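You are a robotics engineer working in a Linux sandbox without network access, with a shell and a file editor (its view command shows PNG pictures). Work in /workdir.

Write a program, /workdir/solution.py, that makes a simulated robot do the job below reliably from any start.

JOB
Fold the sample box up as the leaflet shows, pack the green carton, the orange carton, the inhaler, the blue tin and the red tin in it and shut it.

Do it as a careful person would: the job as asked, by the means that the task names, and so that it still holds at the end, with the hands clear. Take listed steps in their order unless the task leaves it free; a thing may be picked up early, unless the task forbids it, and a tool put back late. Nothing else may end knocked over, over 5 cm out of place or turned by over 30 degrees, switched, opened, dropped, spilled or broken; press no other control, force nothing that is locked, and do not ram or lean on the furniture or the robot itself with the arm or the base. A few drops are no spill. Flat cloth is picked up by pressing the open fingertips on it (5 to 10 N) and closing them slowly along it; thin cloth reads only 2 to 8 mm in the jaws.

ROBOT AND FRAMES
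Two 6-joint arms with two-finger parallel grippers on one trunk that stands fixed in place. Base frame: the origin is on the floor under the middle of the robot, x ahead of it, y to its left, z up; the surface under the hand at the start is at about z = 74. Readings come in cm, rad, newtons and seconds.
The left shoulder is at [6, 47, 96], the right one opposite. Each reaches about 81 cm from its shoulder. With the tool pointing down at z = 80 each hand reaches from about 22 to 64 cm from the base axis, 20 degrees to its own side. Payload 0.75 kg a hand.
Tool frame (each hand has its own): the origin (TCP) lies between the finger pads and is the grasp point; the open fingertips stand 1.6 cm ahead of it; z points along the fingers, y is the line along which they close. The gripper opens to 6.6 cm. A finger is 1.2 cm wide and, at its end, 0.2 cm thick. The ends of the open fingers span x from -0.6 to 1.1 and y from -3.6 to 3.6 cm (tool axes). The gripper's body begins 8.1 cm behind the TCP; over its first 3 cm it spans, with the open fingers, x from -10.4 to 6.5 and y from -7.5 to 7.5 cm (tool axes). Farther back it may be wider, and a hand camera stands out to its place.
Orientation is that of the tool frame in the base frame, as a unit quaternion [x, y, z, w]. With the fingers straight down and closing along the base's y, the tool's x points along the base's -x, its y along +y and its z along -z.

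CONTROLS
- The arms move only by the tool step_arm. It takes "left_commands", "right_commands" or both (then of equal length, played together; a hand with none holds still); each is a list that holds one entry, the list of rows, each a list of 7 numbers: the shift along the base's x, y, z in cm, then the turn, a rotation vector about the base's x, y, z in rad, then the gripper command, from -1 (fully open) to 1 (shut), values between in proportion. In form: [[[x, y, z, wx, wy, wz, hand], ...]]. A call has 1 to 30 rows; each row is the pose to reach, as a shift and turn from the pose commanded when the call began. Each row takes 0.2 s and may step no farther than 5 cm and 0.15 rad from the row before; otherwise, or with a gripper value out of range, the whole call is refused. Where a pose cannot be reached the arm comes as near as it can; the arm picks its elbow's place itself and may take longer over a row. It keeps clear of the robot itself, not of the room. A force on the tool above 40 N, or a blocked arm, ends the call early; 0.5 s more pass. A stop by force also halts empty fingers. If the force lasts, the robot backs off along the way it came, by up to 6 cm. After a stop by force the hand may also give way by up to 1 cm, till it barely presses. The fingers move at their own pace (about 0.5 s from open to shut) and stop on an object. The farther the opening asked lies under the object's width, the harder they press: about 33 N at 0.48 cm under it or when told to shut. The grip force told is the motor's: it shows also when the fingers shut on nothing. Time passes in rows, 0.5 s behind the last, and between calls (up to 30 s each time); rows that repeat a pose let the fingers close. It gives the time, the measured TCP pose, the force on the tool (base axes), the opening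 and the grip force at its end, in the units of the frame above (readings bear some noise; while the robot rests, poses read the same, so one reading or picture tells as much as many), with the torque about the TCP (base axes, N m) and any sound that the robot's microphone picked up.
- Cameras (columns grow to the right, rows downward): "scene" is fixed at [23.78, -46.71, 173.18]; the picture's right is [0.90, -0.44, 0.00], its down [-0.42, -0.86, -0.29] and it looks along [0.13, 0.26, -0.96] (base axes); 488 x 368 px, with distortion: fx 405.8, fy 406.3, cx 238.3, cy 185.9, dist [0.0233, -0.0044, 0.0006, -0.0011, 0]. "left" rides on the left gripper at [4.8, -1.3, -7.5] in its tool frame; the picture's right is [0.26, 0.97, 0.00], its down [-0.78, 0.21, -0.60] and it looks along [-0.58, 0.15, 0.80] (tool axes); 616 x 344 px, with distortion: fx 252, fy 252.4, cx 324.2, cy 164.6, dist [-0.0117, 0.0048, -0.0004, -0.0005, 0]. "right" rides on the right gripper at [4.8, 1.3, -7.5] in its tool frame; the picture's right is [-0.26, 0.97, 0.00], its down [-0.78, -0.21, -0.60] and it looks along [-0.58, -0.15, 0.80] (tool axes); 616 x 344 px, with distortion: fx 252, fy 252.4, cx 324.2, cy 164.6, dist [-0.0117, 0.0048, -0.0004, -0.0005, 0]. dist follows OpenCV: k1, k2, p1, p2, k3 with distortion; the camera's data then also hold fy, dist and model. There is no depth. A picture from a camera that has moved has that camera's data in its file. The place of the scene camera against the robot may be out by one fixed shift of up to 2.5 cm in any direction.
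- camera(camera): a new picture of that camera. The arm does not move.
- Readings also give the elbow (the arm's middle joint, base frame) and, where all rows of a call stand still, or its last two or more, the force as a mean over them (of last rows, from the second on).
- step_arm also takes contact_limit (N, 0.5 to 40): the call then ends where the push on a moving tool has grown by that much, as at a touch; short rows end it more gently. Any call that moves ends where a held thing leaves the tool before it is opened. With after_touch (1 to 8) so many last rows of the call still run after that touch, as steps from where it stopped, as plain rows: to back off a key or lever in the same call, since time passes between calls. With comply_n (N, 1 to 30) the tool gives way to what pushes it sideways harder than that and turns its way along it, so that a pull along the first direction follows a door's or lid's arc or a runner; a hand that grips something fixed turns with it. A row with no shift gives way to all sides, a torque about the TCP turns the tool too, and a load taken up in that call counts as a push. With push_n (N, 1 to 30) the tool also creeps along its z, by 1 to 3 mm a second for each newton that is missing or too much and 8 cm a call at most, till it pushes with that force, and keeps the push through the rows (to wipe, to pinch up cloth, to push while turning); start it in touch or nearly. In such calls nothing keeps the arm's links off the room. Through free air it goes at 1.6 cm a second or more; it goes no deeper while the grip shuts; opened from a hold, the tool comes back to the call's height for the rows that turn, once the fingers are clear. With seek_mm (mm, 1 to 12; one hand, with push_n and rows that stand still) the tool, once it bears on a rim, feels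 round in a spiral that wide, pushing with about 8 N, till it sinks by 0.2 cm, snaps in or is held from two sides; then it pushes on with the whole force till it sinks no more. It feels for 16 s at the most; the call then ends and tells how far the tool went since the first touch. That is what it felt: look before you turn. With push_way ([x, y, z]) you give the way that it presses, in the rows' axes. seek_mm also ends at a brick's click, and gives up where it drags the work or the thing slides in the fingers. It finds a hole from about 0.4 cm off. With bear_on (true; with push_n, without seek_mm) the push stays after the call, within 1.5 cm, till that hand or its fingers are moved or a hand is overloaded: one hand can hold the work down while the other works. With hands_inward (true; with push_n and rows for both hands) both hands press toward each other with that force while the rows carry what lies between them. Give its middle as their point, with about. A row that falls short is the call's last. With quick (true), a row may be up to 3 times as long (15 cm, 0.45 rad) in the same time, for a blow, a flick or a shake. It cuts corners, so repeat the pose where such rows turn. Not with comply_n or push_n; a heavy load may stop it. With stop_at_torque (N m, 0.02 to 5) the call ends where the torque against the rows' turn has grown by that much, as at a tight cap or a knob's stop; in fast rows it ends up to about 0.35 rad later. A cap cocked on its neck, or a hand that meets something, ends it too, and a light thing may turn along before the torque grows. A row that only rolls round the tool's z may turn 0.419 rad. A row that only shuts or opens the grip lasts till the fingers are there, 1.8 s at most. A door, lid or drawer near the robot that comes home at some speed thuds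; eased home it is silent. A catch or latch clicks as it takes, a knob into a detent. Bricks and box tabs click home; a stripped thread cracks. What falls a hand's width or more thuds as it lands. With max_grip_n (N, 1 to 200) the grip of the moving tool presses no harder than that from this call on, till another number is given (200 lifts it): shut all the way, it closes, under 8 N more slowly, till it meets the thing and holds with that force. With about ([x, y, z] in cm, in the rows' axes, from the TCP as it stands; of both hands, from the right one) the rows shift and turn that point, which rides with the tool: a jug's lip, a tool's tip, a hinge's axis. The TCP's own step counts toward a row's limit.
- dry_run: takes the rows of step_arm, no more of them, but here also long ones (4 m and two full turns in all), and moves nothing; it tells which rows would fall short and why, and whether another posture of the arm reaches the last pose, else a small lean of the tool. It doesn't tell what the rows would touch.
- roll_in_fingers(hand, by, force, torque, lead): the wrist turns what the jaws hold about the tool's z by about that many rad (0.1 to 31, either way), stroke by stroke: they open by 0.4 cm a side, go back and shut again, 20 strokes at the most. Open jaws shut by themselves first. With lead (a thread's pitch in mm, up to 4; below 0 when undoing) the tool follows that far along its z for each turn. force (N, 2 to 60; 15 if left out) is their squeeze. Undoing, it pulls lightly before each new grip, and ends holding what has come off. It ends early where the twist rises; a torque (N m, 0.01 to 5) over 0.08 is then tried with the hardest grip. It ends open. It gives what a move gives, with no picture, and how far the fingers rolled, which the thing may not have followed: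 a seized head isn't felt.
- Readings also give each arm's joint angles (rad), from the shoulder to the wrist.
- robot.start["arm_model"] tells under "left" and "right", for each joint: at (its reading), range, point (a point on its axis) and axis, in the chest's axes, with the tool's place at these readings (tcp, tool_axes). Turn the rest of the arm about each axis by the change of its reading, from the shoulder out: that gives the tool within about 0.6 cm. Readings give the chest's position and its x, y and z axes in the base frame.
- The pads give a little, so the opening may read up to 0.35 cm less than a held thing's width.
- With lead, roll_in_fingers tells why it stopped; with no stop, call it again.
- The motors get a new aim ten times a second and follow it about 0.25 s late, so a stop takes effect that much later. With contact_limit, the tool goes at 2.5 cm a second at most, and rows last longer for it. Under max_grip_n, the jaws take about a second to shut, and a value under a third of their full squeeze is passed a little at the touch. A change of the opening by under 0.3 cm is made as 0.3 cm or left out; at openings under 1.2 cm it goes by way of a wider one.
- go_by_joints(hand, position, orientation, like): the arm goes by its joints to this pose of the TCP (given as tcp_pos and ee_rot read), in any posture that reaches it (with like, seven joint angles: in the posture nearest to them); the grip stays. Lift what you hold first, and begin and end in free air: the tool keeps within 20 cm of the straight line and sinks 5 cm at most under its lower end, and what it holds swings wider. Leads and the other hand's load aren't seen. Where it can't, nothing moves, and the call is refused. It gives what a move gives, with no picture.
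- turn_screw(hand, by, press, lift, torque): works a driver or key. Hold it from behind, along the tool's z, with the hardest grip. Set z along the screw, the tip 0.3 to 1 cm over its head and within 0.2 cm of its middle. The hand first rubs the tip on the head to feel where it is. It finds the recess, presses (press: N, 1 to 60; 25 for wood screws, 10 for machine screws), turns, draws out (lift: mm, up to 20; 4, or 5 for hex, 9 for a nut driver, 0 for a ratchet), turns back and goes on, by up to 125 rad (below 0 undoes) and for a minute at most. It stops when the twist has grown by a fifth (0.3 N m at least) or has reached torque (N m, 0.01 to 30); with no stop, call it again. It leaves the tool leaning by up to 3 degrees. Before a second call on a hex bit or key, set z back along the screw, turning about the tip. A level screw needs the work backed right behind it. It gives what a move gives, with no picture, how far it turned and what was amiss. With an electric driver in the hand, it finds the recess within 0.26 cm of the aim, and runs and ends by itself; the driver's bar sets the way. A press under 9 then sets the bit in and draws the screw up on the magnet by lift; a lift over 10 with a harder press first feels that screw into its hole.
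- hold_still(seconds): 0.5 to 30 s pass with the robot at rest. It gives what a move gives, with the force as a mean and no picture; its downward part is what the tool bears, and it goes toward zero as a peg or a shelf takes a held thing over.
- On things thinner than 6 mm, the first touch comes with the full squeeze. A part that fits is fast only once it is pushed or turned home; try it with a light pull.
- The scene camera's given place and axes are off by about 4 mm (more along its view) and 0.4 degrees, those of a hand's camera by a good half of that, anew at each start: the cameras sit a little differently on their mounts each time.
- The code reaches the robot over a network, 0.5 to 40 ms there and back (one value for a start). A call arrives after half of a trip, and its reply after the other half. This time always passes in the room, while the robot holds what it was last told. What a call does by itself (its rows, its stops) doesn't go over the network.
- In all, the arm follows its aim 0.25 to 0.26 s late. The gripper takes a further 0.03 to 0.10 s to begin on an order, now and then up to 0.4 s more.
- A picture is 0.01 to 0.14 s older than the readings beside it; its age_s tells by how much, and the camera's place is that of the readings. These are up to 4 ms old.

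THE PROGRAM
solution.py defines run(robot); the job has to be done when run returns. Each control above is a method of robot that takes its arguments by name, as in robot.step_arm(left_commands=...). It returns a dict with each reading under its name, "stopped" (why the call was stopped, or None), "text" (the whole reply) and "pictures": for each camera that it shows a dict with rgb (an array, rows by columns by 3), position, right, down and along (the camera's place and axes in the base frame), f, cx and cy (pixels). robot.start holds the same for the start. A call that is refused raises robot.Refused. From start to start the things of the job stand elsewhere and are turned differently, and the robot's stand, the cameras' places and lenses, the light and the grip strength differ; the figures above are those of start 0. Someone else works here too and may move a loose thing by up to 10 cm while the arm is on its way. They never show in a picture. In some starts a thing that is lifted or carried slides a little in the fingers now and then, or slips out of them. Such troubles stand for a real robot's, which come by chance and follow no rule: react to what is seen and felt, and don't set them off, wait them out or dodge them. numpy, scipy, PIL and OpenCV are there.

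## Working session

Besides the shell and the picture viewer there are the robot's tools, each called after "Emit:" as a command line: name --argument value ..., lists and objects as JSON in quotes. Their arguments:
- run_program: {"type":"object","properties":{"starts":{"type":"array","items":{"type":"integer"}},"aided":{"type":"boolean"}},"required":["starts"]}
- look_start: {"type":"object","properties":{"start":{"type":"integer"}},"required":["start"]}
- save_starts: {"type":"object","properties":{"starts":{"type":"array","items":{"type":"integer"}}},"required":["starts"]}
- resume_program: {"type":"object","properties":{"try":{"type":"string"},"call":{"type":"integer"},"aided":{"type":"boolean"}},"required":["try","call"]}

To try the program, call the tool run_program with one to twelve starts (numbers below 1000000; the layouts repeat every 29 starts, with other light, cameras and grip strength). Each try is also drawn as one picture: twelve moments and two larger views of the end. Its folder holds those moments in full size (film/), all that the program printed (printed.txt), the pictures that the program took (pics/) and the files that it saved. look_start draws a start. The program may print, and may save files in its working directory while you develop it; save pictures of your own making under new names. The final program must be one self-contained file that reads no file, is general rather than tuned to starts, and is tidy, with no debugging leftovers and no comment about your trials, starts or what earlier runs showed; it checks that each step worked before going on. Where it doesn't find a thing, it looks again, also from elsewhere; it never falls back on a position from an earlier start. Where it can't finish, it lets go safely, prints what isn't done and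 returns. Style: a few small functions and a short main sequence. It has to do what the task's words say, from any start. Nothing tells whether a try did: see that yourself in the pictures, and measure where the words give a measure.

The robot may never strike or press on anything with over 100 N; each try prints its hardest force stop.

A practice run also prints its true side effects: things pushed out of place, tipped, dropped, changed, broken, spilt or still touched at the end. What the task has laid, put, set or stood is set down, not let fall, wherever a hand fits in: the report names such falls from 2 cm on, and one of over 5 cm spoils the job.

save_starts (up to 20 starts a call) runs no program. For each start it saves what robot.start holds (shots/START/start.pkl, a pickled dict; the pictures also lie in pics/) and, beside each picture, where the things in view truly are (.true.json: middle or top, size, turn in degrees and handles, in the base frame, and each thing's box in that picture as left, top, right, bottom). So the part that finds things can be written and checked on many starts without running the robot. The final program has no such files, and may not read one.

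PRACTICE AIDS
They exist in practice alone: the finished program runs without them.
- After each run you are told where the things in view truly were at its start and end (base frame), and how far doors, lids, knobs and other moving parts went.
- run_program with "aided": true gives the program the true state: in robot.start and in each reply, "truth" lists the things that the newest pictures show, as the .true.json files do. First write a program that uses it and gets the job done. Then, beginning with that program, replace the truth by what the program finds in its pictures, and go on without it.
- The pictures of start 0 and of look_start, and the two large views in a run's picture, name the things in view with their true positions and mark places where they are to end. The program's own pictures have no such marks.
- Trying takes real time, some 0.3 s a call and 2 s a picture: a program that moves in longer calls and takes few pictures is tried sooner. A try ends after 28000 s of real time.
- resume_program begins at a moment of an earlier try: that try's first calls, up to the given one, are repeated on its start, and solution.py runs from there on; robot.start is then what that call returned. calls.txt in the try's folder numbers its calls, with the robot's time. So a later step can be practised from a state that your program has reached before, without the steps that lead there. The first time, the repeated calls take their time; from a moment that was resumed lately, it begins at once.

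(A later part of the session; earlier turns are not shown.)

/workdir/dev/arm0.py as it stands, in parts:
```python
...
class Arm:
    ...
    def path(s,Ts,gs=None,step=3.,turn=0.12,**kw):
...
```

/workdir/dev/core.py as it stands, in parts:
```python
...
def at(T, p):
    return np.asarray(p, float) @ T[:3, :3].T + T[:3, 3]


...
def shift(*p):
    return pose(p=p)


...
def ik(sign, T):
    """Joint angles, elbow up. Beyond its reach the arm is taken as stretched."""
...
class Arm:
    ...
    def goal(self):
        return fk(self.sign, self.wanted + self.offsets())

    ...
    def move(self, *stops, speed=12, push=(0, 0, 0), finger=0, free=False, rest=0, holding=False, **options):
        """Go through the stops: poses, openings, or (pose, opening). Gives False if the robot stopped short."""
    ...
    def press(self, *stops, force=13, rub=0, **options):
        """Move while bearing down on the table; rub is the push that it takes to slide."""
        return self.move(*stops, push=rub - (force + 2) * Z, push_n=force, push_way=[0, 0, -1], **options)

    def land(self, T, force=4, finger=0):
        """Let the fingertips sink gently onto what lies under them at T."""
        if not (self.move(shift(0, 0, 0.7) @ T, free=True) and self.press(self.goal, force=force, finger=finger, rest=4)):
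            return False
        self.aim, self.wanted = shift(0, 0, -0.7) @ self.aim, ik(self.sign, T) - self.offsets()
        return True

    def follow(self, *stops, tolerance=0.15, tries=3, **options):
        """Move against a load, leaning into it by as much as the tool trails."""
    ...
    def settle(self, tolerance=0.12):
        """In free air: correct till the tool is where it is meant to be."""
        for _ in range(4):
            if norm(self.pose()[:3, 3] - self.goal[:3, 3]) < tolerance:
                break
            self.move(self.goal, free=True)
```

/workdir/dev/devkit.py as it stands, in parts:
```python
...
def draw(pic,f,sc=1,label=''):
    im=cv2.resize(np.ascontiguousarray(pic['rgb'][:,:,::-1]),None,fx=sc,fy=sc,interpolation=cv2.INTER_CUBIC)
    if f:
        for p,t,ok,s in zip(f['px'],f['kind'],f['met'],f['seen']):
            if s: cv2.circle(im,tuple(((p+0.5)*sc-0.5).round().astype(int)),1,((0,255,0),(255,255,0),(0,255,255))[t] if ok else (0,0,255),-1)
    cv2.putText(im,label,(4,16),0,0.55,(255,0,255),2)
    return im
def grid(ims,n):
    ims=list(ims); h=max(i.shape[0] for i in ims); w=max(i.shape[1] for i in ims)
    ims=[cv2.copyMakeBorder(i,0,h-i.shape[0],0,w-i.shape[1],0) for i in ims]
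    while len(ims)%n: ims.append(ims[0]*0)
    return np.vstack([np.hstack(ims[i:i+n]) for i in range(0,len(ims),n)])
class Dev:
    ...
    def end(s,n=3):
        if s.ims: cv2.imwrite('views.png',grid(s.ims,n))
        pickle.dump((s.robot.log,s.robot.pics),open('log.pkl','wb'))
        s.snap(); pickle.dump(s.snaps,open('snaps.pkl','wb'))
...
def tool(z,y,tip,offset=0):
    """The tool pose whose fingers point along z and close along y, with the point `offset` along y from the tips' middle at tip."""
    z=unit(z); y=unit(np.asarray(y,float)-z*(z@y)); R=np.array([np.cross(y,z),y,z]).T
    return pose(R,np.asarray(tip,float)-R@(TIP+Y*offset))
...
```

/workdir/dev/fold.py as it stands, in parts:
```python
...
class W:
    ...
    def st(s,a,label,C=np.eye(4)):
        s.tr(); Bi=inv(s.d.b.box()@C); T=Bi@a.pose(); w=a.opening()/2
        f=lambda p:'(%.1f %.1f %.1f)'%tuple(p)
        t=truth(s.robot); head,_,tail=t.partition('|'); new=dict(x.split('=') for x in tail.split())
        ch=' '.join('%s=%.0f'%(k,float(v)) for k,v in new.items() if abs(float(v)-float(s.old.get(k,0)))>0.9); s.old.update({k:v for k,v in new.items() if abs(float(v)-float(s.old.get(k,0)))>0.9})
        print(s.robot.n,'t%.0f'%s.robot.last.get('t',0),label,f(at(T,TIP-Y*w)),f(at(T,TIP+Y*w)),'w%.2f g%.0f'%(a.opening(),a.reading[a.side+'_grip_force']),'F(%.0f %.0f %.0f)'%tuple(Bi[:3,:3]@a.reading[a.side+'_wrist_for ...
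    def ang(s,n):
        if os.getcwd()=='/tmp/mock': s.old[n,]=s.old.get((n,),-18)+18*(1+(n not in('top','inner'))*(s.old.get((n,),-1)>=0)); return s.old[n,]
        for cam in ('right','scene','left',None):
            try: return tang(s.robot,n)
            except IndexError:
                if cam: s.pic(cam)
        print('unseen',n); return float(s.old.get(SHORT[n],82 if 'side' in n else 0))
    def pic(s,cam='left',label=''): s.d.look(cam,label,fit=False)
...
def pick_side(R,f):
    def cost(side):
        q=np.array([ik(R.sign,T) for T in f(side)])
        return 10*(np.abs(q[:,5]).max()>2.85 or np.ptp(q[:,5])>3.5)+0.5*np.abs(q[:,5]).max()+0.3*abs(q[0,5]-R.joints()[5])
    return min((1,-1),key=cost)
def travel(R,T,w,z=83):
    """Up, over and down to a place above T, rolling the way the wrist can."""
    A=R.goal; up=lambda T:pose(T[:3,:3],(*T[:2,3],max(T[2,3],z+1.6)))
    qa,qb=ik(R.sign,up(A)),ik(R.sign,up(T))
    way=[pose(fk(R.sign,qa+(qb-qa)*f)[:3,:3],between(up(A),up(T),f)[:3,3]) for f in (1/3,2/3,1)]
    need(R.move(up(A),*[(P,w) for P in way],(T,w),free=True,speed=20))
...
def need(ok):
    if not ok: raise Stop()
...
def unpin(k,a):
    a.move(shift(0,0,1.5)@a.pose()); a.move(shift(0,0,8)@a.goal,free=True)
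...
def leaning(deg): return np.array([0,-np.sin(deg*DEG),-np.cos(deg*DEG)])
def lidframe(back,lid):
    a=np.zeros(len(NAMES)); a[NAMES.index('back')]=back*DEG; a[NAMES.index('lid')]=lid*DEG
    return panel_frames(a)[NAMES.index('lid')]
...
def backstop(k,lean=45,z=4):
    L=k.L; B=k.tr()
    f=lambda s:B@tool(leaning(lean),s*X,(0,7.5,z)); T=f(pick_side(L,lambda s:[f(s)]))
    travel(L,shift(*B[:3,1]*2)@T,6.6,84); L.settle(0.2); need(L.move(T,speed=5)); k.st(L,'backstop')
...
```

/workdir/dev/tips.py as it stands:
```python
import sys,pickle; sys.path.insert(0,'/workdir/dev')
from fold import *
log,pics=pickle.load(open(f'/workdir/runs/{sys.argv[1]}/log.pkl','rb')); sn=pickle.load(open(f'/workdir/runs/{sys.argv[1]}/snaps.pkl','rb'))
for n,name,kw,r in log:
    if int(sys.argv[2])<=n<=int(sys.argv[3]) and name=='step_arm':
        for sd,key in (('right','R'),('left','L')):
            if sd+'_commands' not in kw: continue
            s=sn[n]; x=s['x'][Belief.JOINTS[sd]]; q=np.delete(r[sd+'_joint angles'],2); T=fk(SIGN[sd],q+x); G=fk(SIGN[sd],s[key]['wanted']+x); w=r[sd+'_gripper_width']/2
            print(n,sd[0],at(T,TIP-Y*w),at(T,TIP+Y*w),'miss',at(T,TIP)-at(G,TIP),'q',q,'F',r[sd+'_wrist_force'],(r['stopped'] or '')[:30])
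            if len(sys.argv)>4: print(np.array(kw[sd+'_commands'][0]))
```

Emit:
resume_program --try "070_start5" --call 452 --aided true

```text
start 5: the program ran to its end; ended at 793 s after 42 calls; force stops 1, the hardest at 44 N; side effects: none; picture: runs/073_start5/film.png
truly, at the start (base frame, cm): sample box middle [37.1, -15.0, 74.1], turned -174.0 degrees; green carton middle [53.1, 24.6, 75.8], turned -61.0 degrees; sample box inside top [37.1, -15.2, 74.3], turned -174.0 degrees; orange carton middle [47.3, 21.4, 75.8], turned -61.0 degrees; inhaler middle [41.5, 17.7, 75.8], turned -61.0 degrees; blue tin middle [33.6, 18.1, 75.8], turned -61.0 degrees; red tin middle [37.1, 11.6, 75.8], turned -61.0 degrees; sample box front wall middle [36.0, -5.5, 74.1], turned to -0.0 degrees (shut 90.0, open 0.0); sample box wall top middle [35.7, -2.7, 74.1], turned to -0.0 degrees (shut 90.0, open 0.0); sample box inner wall middle [35.4, 0.0, 74.1], turned to 0.0 degrees (shut 90.0, open 0.0); sample box right front ear middle [24.5, -6.6, 74.1], turned to -0.0 degrees (shut 90.0, open 0.0); sample box right side middle [25.5, -16.3, 74.1], turned to 0.0 degrees (shut 90.0, open 0.0); sample box left front ear middle [47.5, -4.1, 74.1], turned to -0.0 degrees (shut 90.0, open 0.0); sample box left side middle [48.6, -13.8, 74.1], turned to 0.0 degrees (shut 90.0, open 0.0); sample box back wall middle [38.2, -24.6, 74.1], turned to -0.0 degrees (shut 90.0, open 0.0); sample box right back ear middle [26.6, -25.8, 74.1], turned to 0.0 degrees (shut 90.0, open 0.0)
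truly, at the end (base frame, cm): sample box middle [30.9, -13.8, 74.1], turned -172.0 degrees; green carton middle [53.1, 24.6, 75.8], turned -61.0 degrees; sample box inside top [30.9, -14.0, 74.3], turned -172.0 degrees; orange carton middle [47.3, 21.4, 75.8], turned -61.0 degrees; inhaler middle [41.5, 17.7, 75.8], turned -61.0 degrees; blue tin middle [33.6, 18.1, 75.8], turned -61.0 degrees; red tin middle [37.1, 11.6, 75.8], turned -61.0 degrees; sample box wall top middle [29.9, -7.1, 79.1], turned to 82.4 degrees (shut 90.0, open 0.0); sample box front wall middle [29.9, -6.7, 76.6], turned to 89.5 degrees (shut 90.0, open 0.0); sample box inner wall middle [30.0, -7.4, 76.7], turned to 96.7 degrees (shut 90.0, open 0.0); sample box lid flap middle [33.8, -35.3, 84.9], turned to 97.3 degrees (shut 90.0, open 0.0); sample box lid middle [33.2, -30.8, 80.0], turned to -0.5 degrees (shut 90.0, open 0.0); sample box right side middle [21.8, -15.1, 76.6], turned to 88.8 degrees (shut 90.0, open 0.0); sample box left side middle [40.0, -12.6, 76.6], turned to 88.8 degrees (shut 90.0, open 0.0); sample box left lid wing middle [41.7, -29.0, 81.7], turned to 91.0 degrees (shut 90.0, open 0.0); sample box right lid wing middle [24.6, -31.4, 81.7], turned to 92.7 degrees (shut 90.0, open 0.0)
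truly, parts that move: sample box front wall turns from 90 (shut) to 0 (open) degrees: -0 at the start, -0 to 89.5 on the way, 89.5 at the end; sample box wall top turns from 90 (shut) to 0 (open) degrees: -0 at the start, -0 to 82.4 on the way, 82.4 at the end; sample box inner wall turns from 90 (shut) to 0 (open) degrees: 0 at the start, 0 to 96.8 on the way, 96.7 at the end; sample box right front ear turns from 90 (shut) to 0 (open) degrees: -0 at the start, -0 to 89.6 on the way, 89.6 at the end; sample box right side turns from 90 (shut) to 0 (open) degrees: 0 at the start, 0 to 88.8 on the way, 88.8 at the end; sample box left front ear turns from 90 (shut) to 0 (open) degrees: -0 at the start, -0 to -0 on the way, -0 at the end; sample box left side turns from 90 (shut) to 0 (open) degrees: 0 at the start, 0 to 89.3 on the way, 88.8 at the end; sample box back wall turns from 90 (shut) to 0 (open) degrees: -0 at the start, -0.3 to 82.2 on the way, 30.6 at the end
```

```bash
cd /workdir; r=$(ls -d runs/* | tail -1); echo $r; cat $r/log.txt
```

```text
runs/073_start5
resumed at 447
452 t735 landed (5.7 -10.0 0.3) (5.8 -9.9 0.3) w0.09 g0 F(-5 -3 12) [31.3, -14.3, 74.1] 7  inner=97 flap=98 FS=89 FBE=70 FW=97 NBE=65 NW=93
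453 t740 spread (5.8 -10.0 0.4) (6.7 -4.2 3.1) w6.47 g0 F(-1 0 11) [31.4, -14.4, 74.1] 7  front=90 top=82 FBE=148
455 t742 up (5.9 -10.2 8.2) (6.3 -7.5 9.5) w3.02 g0 F(-1 -1 -5) [31.5, -13.9, 74.2] 8  FBE=83
459 t746 landed (-6.3 -10.1 0.4) (-6.4 -9.9 0.4) w0.16 g0 F(-4 -2 12) [31.5, -13.9, 74.2] 8  NS=89
460 t750 spread (-6.4 -10.1 0.3) (-7.2 -4.3 3.0) w6.46 g0 F(-0 -1 10) [31.6, -14.0, 74.2] 8  NBE=164
462 t753 up (-5.5 -9.8 8.0) (-5.9 -7.0 9.3) w3.06 g0 F(0 0 -6) [31.1, -14.0, 74.1] 8  NBE=92
hold x axis [-0.12  0.86 -0.5 ]
469 t762 held (-5.1 -0.2 0.6) (-2.2 -0.2 0.6) w2.96 g0 F(3 -10 16) [31.1, -14.0, 74.1] 8  
x axis [-0.1   0.7   0.71]
472 t768 pinched (8.8 -19.4 2.1) (9.0 -19.4 2.1) w0.20 g27 F(-1 1 5) [31.0, -13.9, 74.1] 7  FW=90 NFE=90
473 t769 raised (8.8 -17.6 6.4) (9.0 -17.6 6.4) w0.20 g27 F(3 1 -9) [31.0, -13.9, 74.1] 7  lid=4
474 t771 raised (8.8 -13.9 10.3) (9.0 -13.9 10.3) w0.20 g26 F(-8 -3 -4) [31.0, -13.9, 74.1] 7  
475 t772 raised (8.8 -9.1 12.2) (9.0 -9.1 12.2) w0.20 g26 F(-6 -7 -3) [31.0, -13.9, 74.1] 7  back=68 lid=6
476 t774 raised (8.9 -5.9 12.3) (9.1 -5.9 12.3) w0.20 g27 F(-11 -16 2) [31.1, -13.7, 74.1] 9  back=82 lid=7 FW=87
477 t776 back (8.6 -13.4 10.9) (8.8 -13.4 10.9) w0.20 g27 F(12 5 -6) [31.0, -13.8, 74.2] 8  back=55 lid=-7 FW=91
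478 t777 let go (7.2 -12.1 17.1) (10.2 -12.1 17.1) w2.99 g0 F(2 0 -5) [31.0, -13.8, 74.1] 8  back=31
483 t787 backstop (3.3 7.8 4.1) (-3.3 7.8 4.1) w6.60 g0 F(-2 6 3) [30.8, -13.8, 74.2] 8  lid=-0
unseen back
x axis [-0.06  0.42  0.91]
  ! 489 stopped in row 3 (right hand): the force on the tool passed its limit at 44 N (t []
STOP
```

```bash
cd /workdir; python dev/tips.py 073_start5 486 489; ls runs/073_start5/film | tail -3; tail -14 runs/073_start5/calls.txt | tr '\n' ';'
```

```text
488 r [ 32.06 -40.89  78.72] [ 38.59 -40.01  78.66] miss [ 0.15 -0.05  0.77] q [-0.39  0.68  2.08  0.96  1.39  0.32] F [-11.3, 3.5, 31.6] 
489 r [ 32.65 -40.24  78.39] [ 39.22 -39.74  78.44] miss [0. 0. 0.] q [-0.38  0.67  2.12  1.02  1.33  0.3 ] F [-2.9, 1.2, 1.0] stopped in row 3 (right hand):
09_787s.png
10_793s.png
11_793s.png
481 773.5 s step_arm;482 775.7 s step_arm;483 777.4 s step_arm;484 778.5 s step_arm;485 779.8 s step_arm;486 779.8 s camera;487 786.4 s step_arm;488 787.3 s step_arm;489 787.3 s camera;490 787.3 s camera;491 787.3 s camera;492 787.3 s camera;493 792.1 s step_arm;494 793.1 s step_arm;
```

View /workdir/runs/073_start5/film.png

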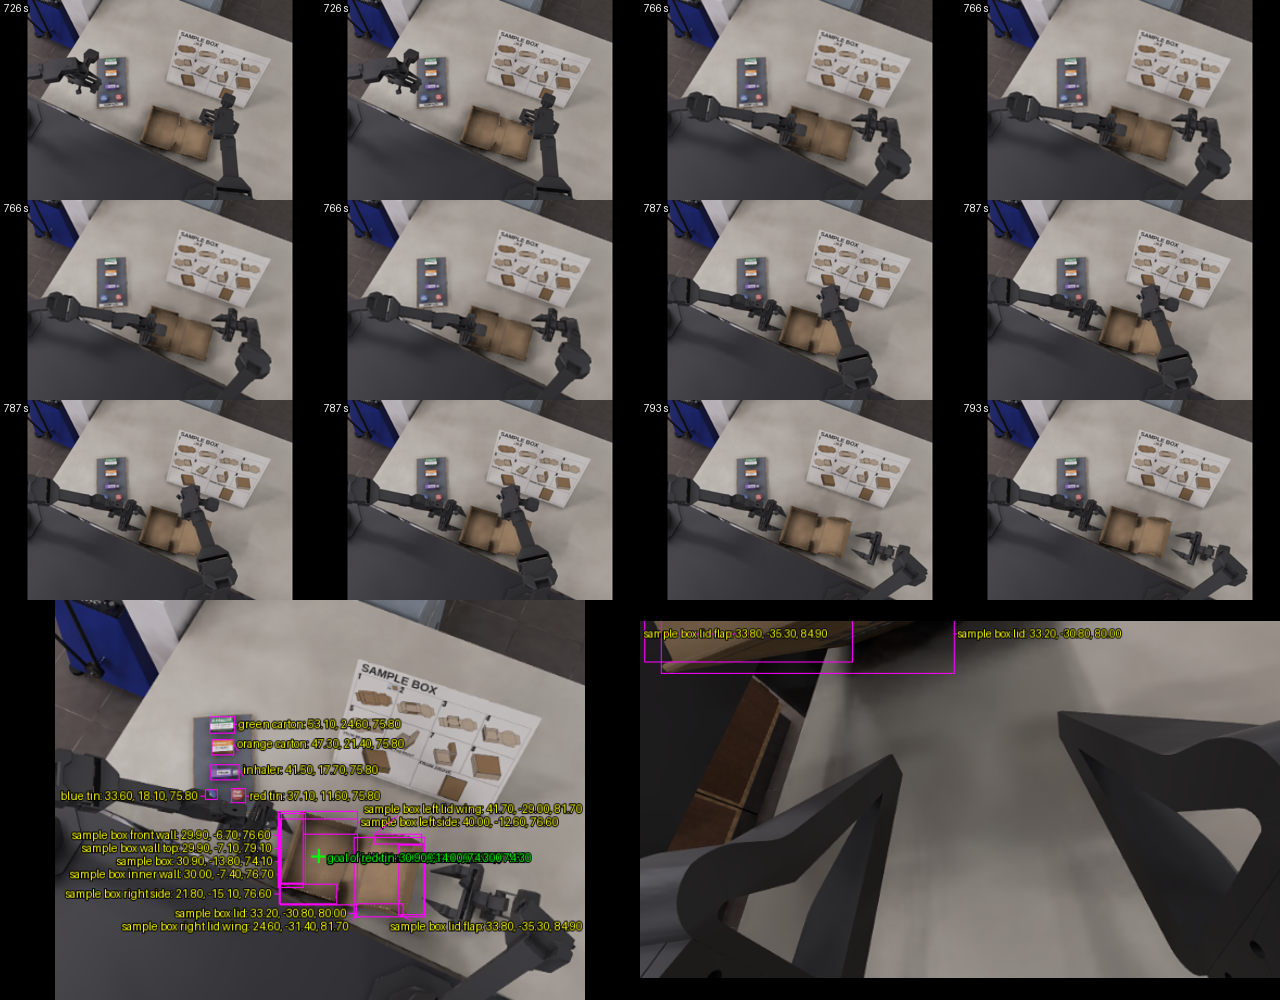

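```bash
cd /workdir; python - <<'E'
s=open('dev/fold.py').read()
s+='''
def hold(k,u=-4,v=-1,lean=23):
    L=k.L; B=k.tr()
    T=max((B@tool(leaning(lean),s*Y,(u,v,0.4)) for s in (1,-1)),key=lambda T:-T[0,0]); print('hold x axis',T[:3,0],ik(-1,T))
    travel(L,T@shift(0,0,-8),0.2,84); L.settle(0.2); need(L.land(T)); need(L.press(T,force=14,rest=4,bear_on=True)); k.st(L,'held')
def raise_lid(k,lean=-45):
    R=k.R; B=k.tr()
    def f(s,b,l=0): return B@lidframe(b,l)@tool(leaning(lean),s*X,(8.6,-19.5,2.0))
    s=pick_side(R,lambda s:[f(s,0),f(s,90)]); T=f(s,0); print('x axis',T[:3,0])
    travel(R,T@shift(0,0,-5),3,84); R.settle(0.2); need(R.move(T,0,max_grip_n=200)); k.st(R,'pinched')
    need(R.move(*[f(s,b,4) for b in range(10,81,10)],speed=8,holding=True)); k.st(R,'raised')
    need(R.follow(f(s,90,4),speed=6,holding=True,tries=2,rest=7)); k.st(R,'raised'); k.pic('scene'); k.pic('left'); k.st(R,'raised')
    need(R.move(*[f(s,b,95-b) for b in (80,70,60,50,40,28)],speed=8,rest=12)); k.st(R,'lid bent')
    need(R.move(f(s,34,50),f(s,40,33),speed=8)); k.st(R,'back')
    need(R.move(3,R.goal@shift(0,0,-6))); k.st(R,'let go')
def shut(k,rho=5):
    R=k.R; B=k.tr(); b0,l0=k.ang('back') or 40,k.ang('lid') or 30
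    def f(s,b,l,gap=0):
        return B@tool(leaning(-55+30*max(0,b+l-70)/110),s*X,at(lidframe(b,l),(0,-12.04-rho,-0.25-gap)))
    s=pick_side(R,lambda s:[f(s,b0,l0),f(s,90,90)]); T=f(s,b0,l0,1); print('x axis',T[:3,0],b0,l0)
    travel(R,shift(*B[:3,1]*-5)@T,6.6,97); need(R.move(T,free=True)); R.settle(0.2)
    for b,l in ((b0,l0),(65,l0+3),(90,l0+6),(90,50),(90,60),(90,70),(90,80),(90,90)):
        ok=R.follow(f(s,b,l),speed=6,tries=2); k.st(R,'%d %d'%(b,l)); need(ok)
        if l in(50,70,90): k.pic('left'); k.pic('right')
'''
open('dev/fold.py','w').write(s)
E
cat > solution.py <<'E'
import sys; sys.path.insert(0,'/workdir/dev')
from fold import *
def run(robot):
    k=W(robot,'073_start5')
    try:
        hold(k); k.pic(); raise_lid(k); unpin(k,k.L); k.pic()
        backstop(k); k.pic(); shut(k)
        k.R.move(shift(0,0,1)@k.R.goal); k.st(k.R,'up');k.R.move(shift(0,0,8)@k.R.goal); k.st(k.R,'up'); k.pic();k.pic('right'); k.st(k.R,'end')
    except Stop: print('STOP')
    finally: k.d.end()
E
sed -n 466,473p runs/073_start5/calls.txt | tr '\n' ';'; python dev/mock.py 073_start5 465 | tail -5; 
```

```text
466 751.7 s step_arm;467 752.9 s step_arm;468 752.9 s camera;469 755.2 s step_arm;470 755.2 s camera;471 757.3 s step_arm;472 758.6 s step_arm;473 760.2 s step_arm;mock ok; calls 524 t 819
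```

Emit:
resume_program --try "073_start5" --call 470 --aided true

```text
start 5: the program ran to its end; ended at 814 s after 51 calls; force stops 0; side effects: ws box front is still touched; ws box lid is still touched; picture: runs/074_start5/film.png
truly, at the start (base frame, cm): sample box middle [37.1, -15.0, 74.1], turned -174.0 degrees; green carton middle [53.1, 24.6, 75.8], turned -61.0 degrees; sample box inside top [37.1, -15.2, 74.3], turned -174.0 degrees; orange carton middle [47.3, 21.4, 75.8], turned -61.0 degrees; inhaler middle [41.5, 17.7, 75.8], turned -61.0 degrees; blue tin middle [33.6, 18.1, 75.8], turned -61.0 degrees; red tin middle [37.1, 11.6, 75.8], turned -61.0 degrees; sample box front wall middle [36.0, -5.5, 74.1], turned to -0.0 degrees (shut 90.0, open 0.0); sample box wall top middle [35.7, -2.7, 74.1], turned to -0.0 degrees (shut 90.0, open 0.0); sample box inner wall middle [35.4, 0.0, 74.1], turned to 0.0 degrees (shut 90.0, open 0.0); sample box right front ear middle [24.5, -6.6, 74.1], turned to -0.0 degrees (shut 90.0, open 0.0); sample box right side middle [25.5, -16.3, 74.1], turned to 0.0 degrees (shut 90.0, open 0.0); sample box left front ear middle [47.5, -4.1, 74.1], turned to -0.0 degrees (shut 90.0, open 0.0); sample box left side middle [48.6, -13.8, 74.1], turned to 0.0 degrees (shut 90.0, open 0.0); sample box back wall middle [38.2, -24.6, 74.1], turned to -0.0 degrees (shut 90.0, open 0.0); sample box right back ear middle [26.6, -25.8, 74.1], turned to 0.0 degrees (shut 90.0, open 0.0)
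truly, at the end (base frame, cm): sample box middle [30.5, -14.1, 74.1], turned -174.0 degrees; green carton middle [53.1, 24.6, 75.8], turned -61.0 degrees; sample box inside top [30.6, -14.2, 74.3], turned -174.0 degrees; orange carton middle [47.3, 21.4, 75.8], turned -61.0 degrees; inhaler middle [41.5, 17.7, 75.8], turned -61.0 degrees; red tin middle [37.1, 11.6, 75.8], turned -61.0 degrees; sample box wall top middle [29.8, -7.3, 79.1], turned to 84.0 degrees (shut 90.0, open 0.0); sample box front wall middle [29.8, -6.9, 76.6], turned to 89.4 degrees (shut 90.0, open 0.0); sample box inner wall middle [29.8, -7.6, 76.7], turned to 95.1 degrees (shut 90.0, open 0.0); sample box lid flap middle [30.4, -13.0, 87.7], turned to 97.3 degrees (shut 90.0, open 0.0); sample box lid middle [31.0, -18.5, 84.0], turned to 57.4 degrees (shut 90.0, open 0.0); sample box right lid wing middle [22.3, -17.9, 83.1], turned to 92.6 degrees (shut 90.0, open 0.0); sample box left side middle [39.7, -13.1, 76.6], turned to 89.4 degrees (shut 90.0, open 0.0); sample box right side middle [21.4, -15.1, 76.6], turned to 89.4 degrees (shut 90.0, open 0.0); sample box back wall middle [31.4, -22.0, 76.5], turned to 71.6 degrees (shut 90.0, open 0.0); sample board middle [43.6, 19.4, 74.4], turned -61.0 degrees
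truly, parts that move: sample box front wall turns from 90 (shut) to 0 (open) degrees: -0 at the start, -0 to 90.5 on the way, 89.4 at the end; sample box wall top turns from 90 (shut) to 0 (open) degrees: -0 at the start, -0 to 84 on the way, 84 at the end; sample box inner wall turns from 90 (shut) to 0 (open) degrees: 0 at the start, 0 to 96.8 on the way, 95.1 at the end; sample box right front ear turns from 90 (shut) to 0 (open) degrees: -0 at the start, -0 to 89.6 on the way, 89.6 at the end; sample box right side turns from 90 (shut) to 0 (open) degrees: 0 at the start, 0 to 89.4 on the way, 89.4 at the end; sample box left front ear turns from 90 (shut) to 0 (open) degrees: -0 at the start, -0 to -0 on the way, -0 at the end; sample box left side turns from 90 (shut) to 0 (open) degrees: 0 at the start, 0 to 89.4 on the way, 89.4 at the end; sample box back wall turns from 90 (shut) to 0 (open) degrees: -0 at the start, -0.3 to 90.6 on the way, 71.6 at the end
```

```bash
cd /workdir; r=$(ls -d runs/* | tail -1); echo $r; cat $r/log.txt
```

```text
runs/074_start5
resumed at 464
hold x axis [-0.99 -0.14  0.  ] [1.2  1.11 0.78 0.12 0.86 1.29]
470 t765 held (-4.1 -0.7 0.4) (-4.1 -0.7 0.4) w0.08 g0 F(2 -2 17) [31.1, -14.0, 74.1] 8  front=90 top=82 inner=97 FS=89 FBE=82 NS=89 NBE=92
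x axis [-0.1   0.7   0.71]
473 t771 pinched (8.8 -19.4 2.1) (9.0 -19.4 2.1) w0.20 g27 F(2 -0 3) [31.0, -14.0, 74.1] 7  flap=97 FW=91
474 t775 raised (8.8 -7.0 12.4) (9.0 -7.0 12.4) w0.20 g27 F(-8 -8 -0) [31.0, -14.0, 74.1] 7  back=77 lid=7 FBE=89
476 t780 raised (8.7 -4.8 12.2) (8.9 -4.8 12.2) w0.20 g27 F(-9 -12 -0) [31.0, -14.0, 74.1] 7  back=89 lid=6
478 t0 raised (8.7 -4.8 12.2) (8.9 -4.8 12.2) w0.20 g27 F(-9 -12 -0) [31.0, -14.0, 74.1] 7  FBE=90
479 t784 lid bent (8.8 -8.2 10.9) (9.0 -8.2 10.9) w0.20 g27 F(3 3 5) [30.9, -14.1, 74.1] 7  back=46 lid=46 FBE=86
480 t785 back (8.7 -10.9 11.4) (8.9 -10.9 11.4) w0.20 g27 F(8 6 -2) [31.0, -14.1, 74.1] 7  back=49 lid=22
481 t787 let go (7.2 -7.6 16.7) (10.1 -7.6 16.8) w2.99 g0 F(2 1 -5) [31.0, -14.1, 74.1] 7  back=43
486 t794 backstop (3.6 7.8 3.9) (-3.0 7.8 3.9) w6.60 g0 F(-2 6 4) [30.8, -13.9, 74.1] 7  lid=21 NFE=90
x axis [-0.07  0.57  0.82] 41.1 21.0
494 t803 41 21 (-3.3 -13.3 7.7) (3.3 -13.4 7.7) w6.57 g0 F(6 -1 -6) [30.8, -14.0, 74.1] 7  back=46 NW=93
495 t804 65 24 (-3.2 -9.5 9.6) (3.4 -9.5 9.6) w6.57 g0 F(-1 0 -5) [30.8, -14.0, 74.1] 7  back=67 lid=26
497 t806 90 27 (-3.1 -5.0 9.6) (3.5 -5.0 9.6) w6.57 g0 F(1 -1 -6) [30.8, -14.1, 74.2] 7 tilt 1  back=89 lid=31
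499 t808 90 50 (-3.0 -3.5 8.4) (3.5 -3.4 8.4) w6.57 g0 F(-3 -5 2) [30.7, -14.0, 74.2] 7  back=90 lid=50
503 t809 90 60 (-3.1 -2.9 7.7) (3.4 -2.8 7.8) w6.55 g0 F(-4 -6 4) [30.7, -14.1, 74.1] 6  lid=59
504 t810 90 70 (-3.2 -2.4 7.0) (3.4 -2.4 7.0) w6.57 g0 F(-5 -6 4) [30.7, -14.0, 74.1] 6  lid=71
508 t812 90 80 (-3.2 -2.0 5.9) (3.4 -1.9 6.0) w6.57 g0 F(-1 -3 4) [30.8, -14.0, 74.1] 6  top=84 inner=95 lid=84
509 t812 90 90 (-3.1 -2.0 5.3) (3.4 -1.9 5.3) w6.54 g0 F(-3 -4 7) [30.7, -14.0, 74.1] 6  lid=91
512 t813 up (-3.3 -2.0 6.3) (3.3 -1.9 6.3) w6.55 g0 F(0 -1 -5) [30.6, -14.1, 74.1] 6  lid=80 FBE=90
513 t814 up (-3.3 -1.9 14.1) (3.3 -1.8 14.1) w6.57 g0 F(0 -0 -5) [30.5, -14.1, 74.1] 6  back=72 lid=57
515 t0 end (-3.3 -1.9 14.1) (3.3 -1.8 14.1) w6.57 g0 F(0 -0 -5) [30.5, -14.1, 74.1] 6  
```

```bash
cd /workdir; python - <<'E'
import pickle,cv2,numpy as np,sys
sys.path.insert(0,'dev')
from devkit import *
log,pics=pickle.load(open('runs/074_start5/log.pkl','rb'))
print([(n,r['heard']) for n,_,_,r in log if r.get('heard')])
print([(n,c) for n,c,_,_ in pics])
cv2.imwrite('m.png',grid([draw(p,None,1,str(n)) for n,c,p,_ in pics if n in(500,505,510,511,514,515)],2))
for n,name,kw,r in log:
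    if n==509:
        for t in r['truth']:
            if 'sample box' in t['name']: print({k:v for k,v in t.items() if k not in('box','picture')})
E
grep -n . runs/074_start5/calls.txt | tail -9 | tr '\n' ';'
```

```text
[]
[(471, 'left'), (477, 'scene'), (478, 'left'), (484, 'left'), (487, 'left'), (488, 'right'), (489, 'scene'), (500, 'left'), (501, 'right'), (505, 'left'), (506, 'right'), (510, 'left'), (511, 'right'), (514, 'left'), (515, 'right')]
{'name': 'sample box', 'centre': [30.7, -14.0, 74.1], 'size': [18.3, 14.3, 0.3], 'yaw': -174.0, 'tilt': 0, 'foot_top_z': [74.0, 74.3]}
{'name': 'sample box inside', 'top': [30.7, -14.2, 74.3], 'size': [15.6, 10.6], 'yaw': -174.0}
{'name': 'sample box wall top', 'centre': [30.0, -7.2, 79.1], 'moves': 'turns', 'axis': [0.99, 0.1, 0.0], 'pivot': [30.0, -6.9, 79.1], 'now': 83.9, 'shut_open': [90.0, 0.0]}
{'name': 'sample box lid', 'centre': [30.8, -14.5, 78.9], 'moves': 'turns', 'axis': [-0.99, -0.1, 0.0], 'pivot': [31.4, -21.1, 79.0], 'now': 90.9, 'shut_open': [90.0, 0.0]}
{'name': 'sample box front wall', 'centre': [30.0, -6.9, 76.6], 'moves': 'turns', 'axis': [0.99, 0.1, 0.0], 'pivot': [30.0, -6.9, 74.2], 'now': 89.5, 'shut_open': [90.0, 0.0]}
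{'name': 'sample box inner wall', 'centre': [30.1, -7.6, 76.7], 'handles': [[30.1, -7.6, 75.1]], 'moves': 'turns', 'axis': [0.99, 0.1, 0.0], 'pivot': [30.1, -7.5, 79.1], 'now': 95.2, 'shut_open': [90.0, 0.0]}
{'name': 'sample box lid flap', 'centre': [30.1, -8.2, 76.7], 'handles': [[30.1, -8.4, 75.5]], 'moves': 'turns', 'axis': [-0.99, -0.1, 0.0], 'pivot': [30.1, -7.9, 78.7], 'now': 97.3, 'shut_open': [90.0, 0.0]}
{'name': 'sample box back wall', 'centre': [31.4, -21.1, 76.6], 'moves': 'turns', 'axis': [-0.99, -0.1, 0.0], 'pivot': [31.5, -21.2, 74.1], 'now': 90.5, 'shut_open': [90.0, 0.0]}
{'name': 'sample box right back ear', 'centre': [25.0, -21.4, 76.6], 'handles': [[27.1, -21.1, 76.2]], 'moves': 'turns', 'axis': [-0.01, 0.0, 1.0], 'pivot': [22.3, -21.8, 76.7], 'now': 91.6, 'shut_open': [90.0, 0.0]}
{'name': 'sample box right lid wing', 'centre': [22.2, -15.1, 77.0], 'handles': [[22.1, -14.0, 75.6]], 'moves': 'turns', 'axis': [0.1, -0.99, 0.02], 'pivot': [22.1, -15.4, 78.9], 'now': 92.6, 'shut_open': [90.0, 0.0]}
{'name': 'sample box left lid wing', 'centre': [39.4, -13.3, 77.0], 'handles': [[39.2, -12.2, 75.5]], 'moves': 'turns', 'axis': [-0.1, 0.99, -0.02], 'pivot': [39.4, -13.6, 78.9], 'now': 90.9, 'shut_open': [90.0, 0.0]}
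{'name': 'sample box right side', 'centre': [21.6, -15.0, 76.6], 'moves': 'turns', 'axis': [-0.1, 0.99, 0.0], 'pivot': [21.6, -15.0, 74.1], 'now': 89.3, 'shut_open': [90.0, 0.0]}
513:513 810.5 s step_arm;514:514 811.5 s step_arm;515:515 812.2 s step_arm;516:516 812.2 s camera;517:517 812.2 s camera;518:518 812.9 s step_arm;519:519 814.2 s step_arm;520:520 814.2 s camera;521:521 814.2 s camera;
```

View /workdir/m.png

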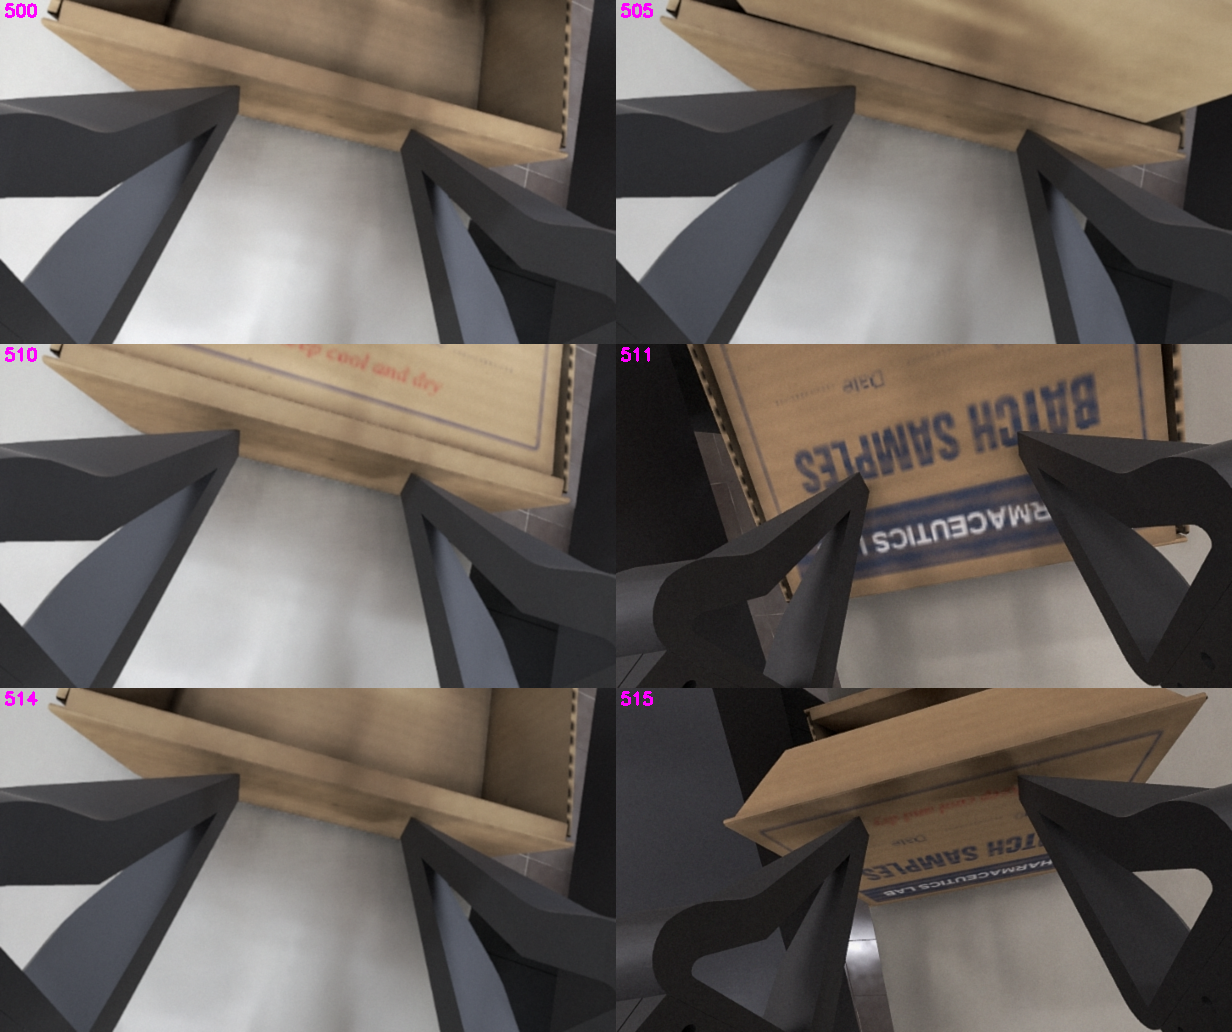

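```bash
cd /workdir; ls; ls dev; wc -l dev/*.py; cat solution.py; ls runs | tail -5
```

```text
dev
m.png
pics
runs
s0.png
shots
solution.py
start0
stats.py
stats2.py
stats3.py
D.pkl
D2.pkl
__pycache__
arm0.py
calls.py
core.py
devkit.py
fold.py
kin.py
lay.py
mock.py
obs.py
rect.py
t1.py
t10.py
t11.py
t12.py
t13.py
t14.py
t2.py
t3.py
t4.py
t5.py
t6.py
t7.py
t8.py
t9.py
tips.py
top.py
track.py
   34 dev/arm0.py
   11 dev/calls.py
  465 dev/core.py
  135 dev/devkit.py
  297 dev/fold.py
   43 dev/kin.py
   26 dev/lay.py
   33 dev/mock.py
   44 dev/obs.py
   20 dev/rect.py
   15 dev/t1.py
    5 dev/t10.py
   25 dev/t11.py
    9 dev/t12.py
   12 dev/t13.py
   23 dev/t14.py
   32 dev/t2.py
    8 dev/t3.py
   29 dev/t4.py
   22 dev/t5.py
   12 dev/t6.py
   19 dev/t7.py
   11 dev/t8.py
   39 dev/t9.py
   10 dev/tips.py
   17 dev/top.py
  139 dev/track.py
 1535 total
import sys; sys.path.insert(0,'/workdir/dev')
from fold import *
def run(robot):
    k=W(robot,'073_start5')
    try:
        hold(k); k.pic(); raise_lid(k); unpin(k,k.L); k.pic()
        backstop(k); k.pic(); shut(k)
        k.R.move(shift(0,0,1)@k.R.goal); k.st(k.R,'up');k.R.move(shift(0,0,8)@k.R.goal); k.st(k.R,'up'); k.pic();k.pic('right'); k.st(k.R,'end')
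    except Stop: print('STOP')
    finally: k.d.end()
070_start5
071_start5
072_start5
073_start5
074_start5
```

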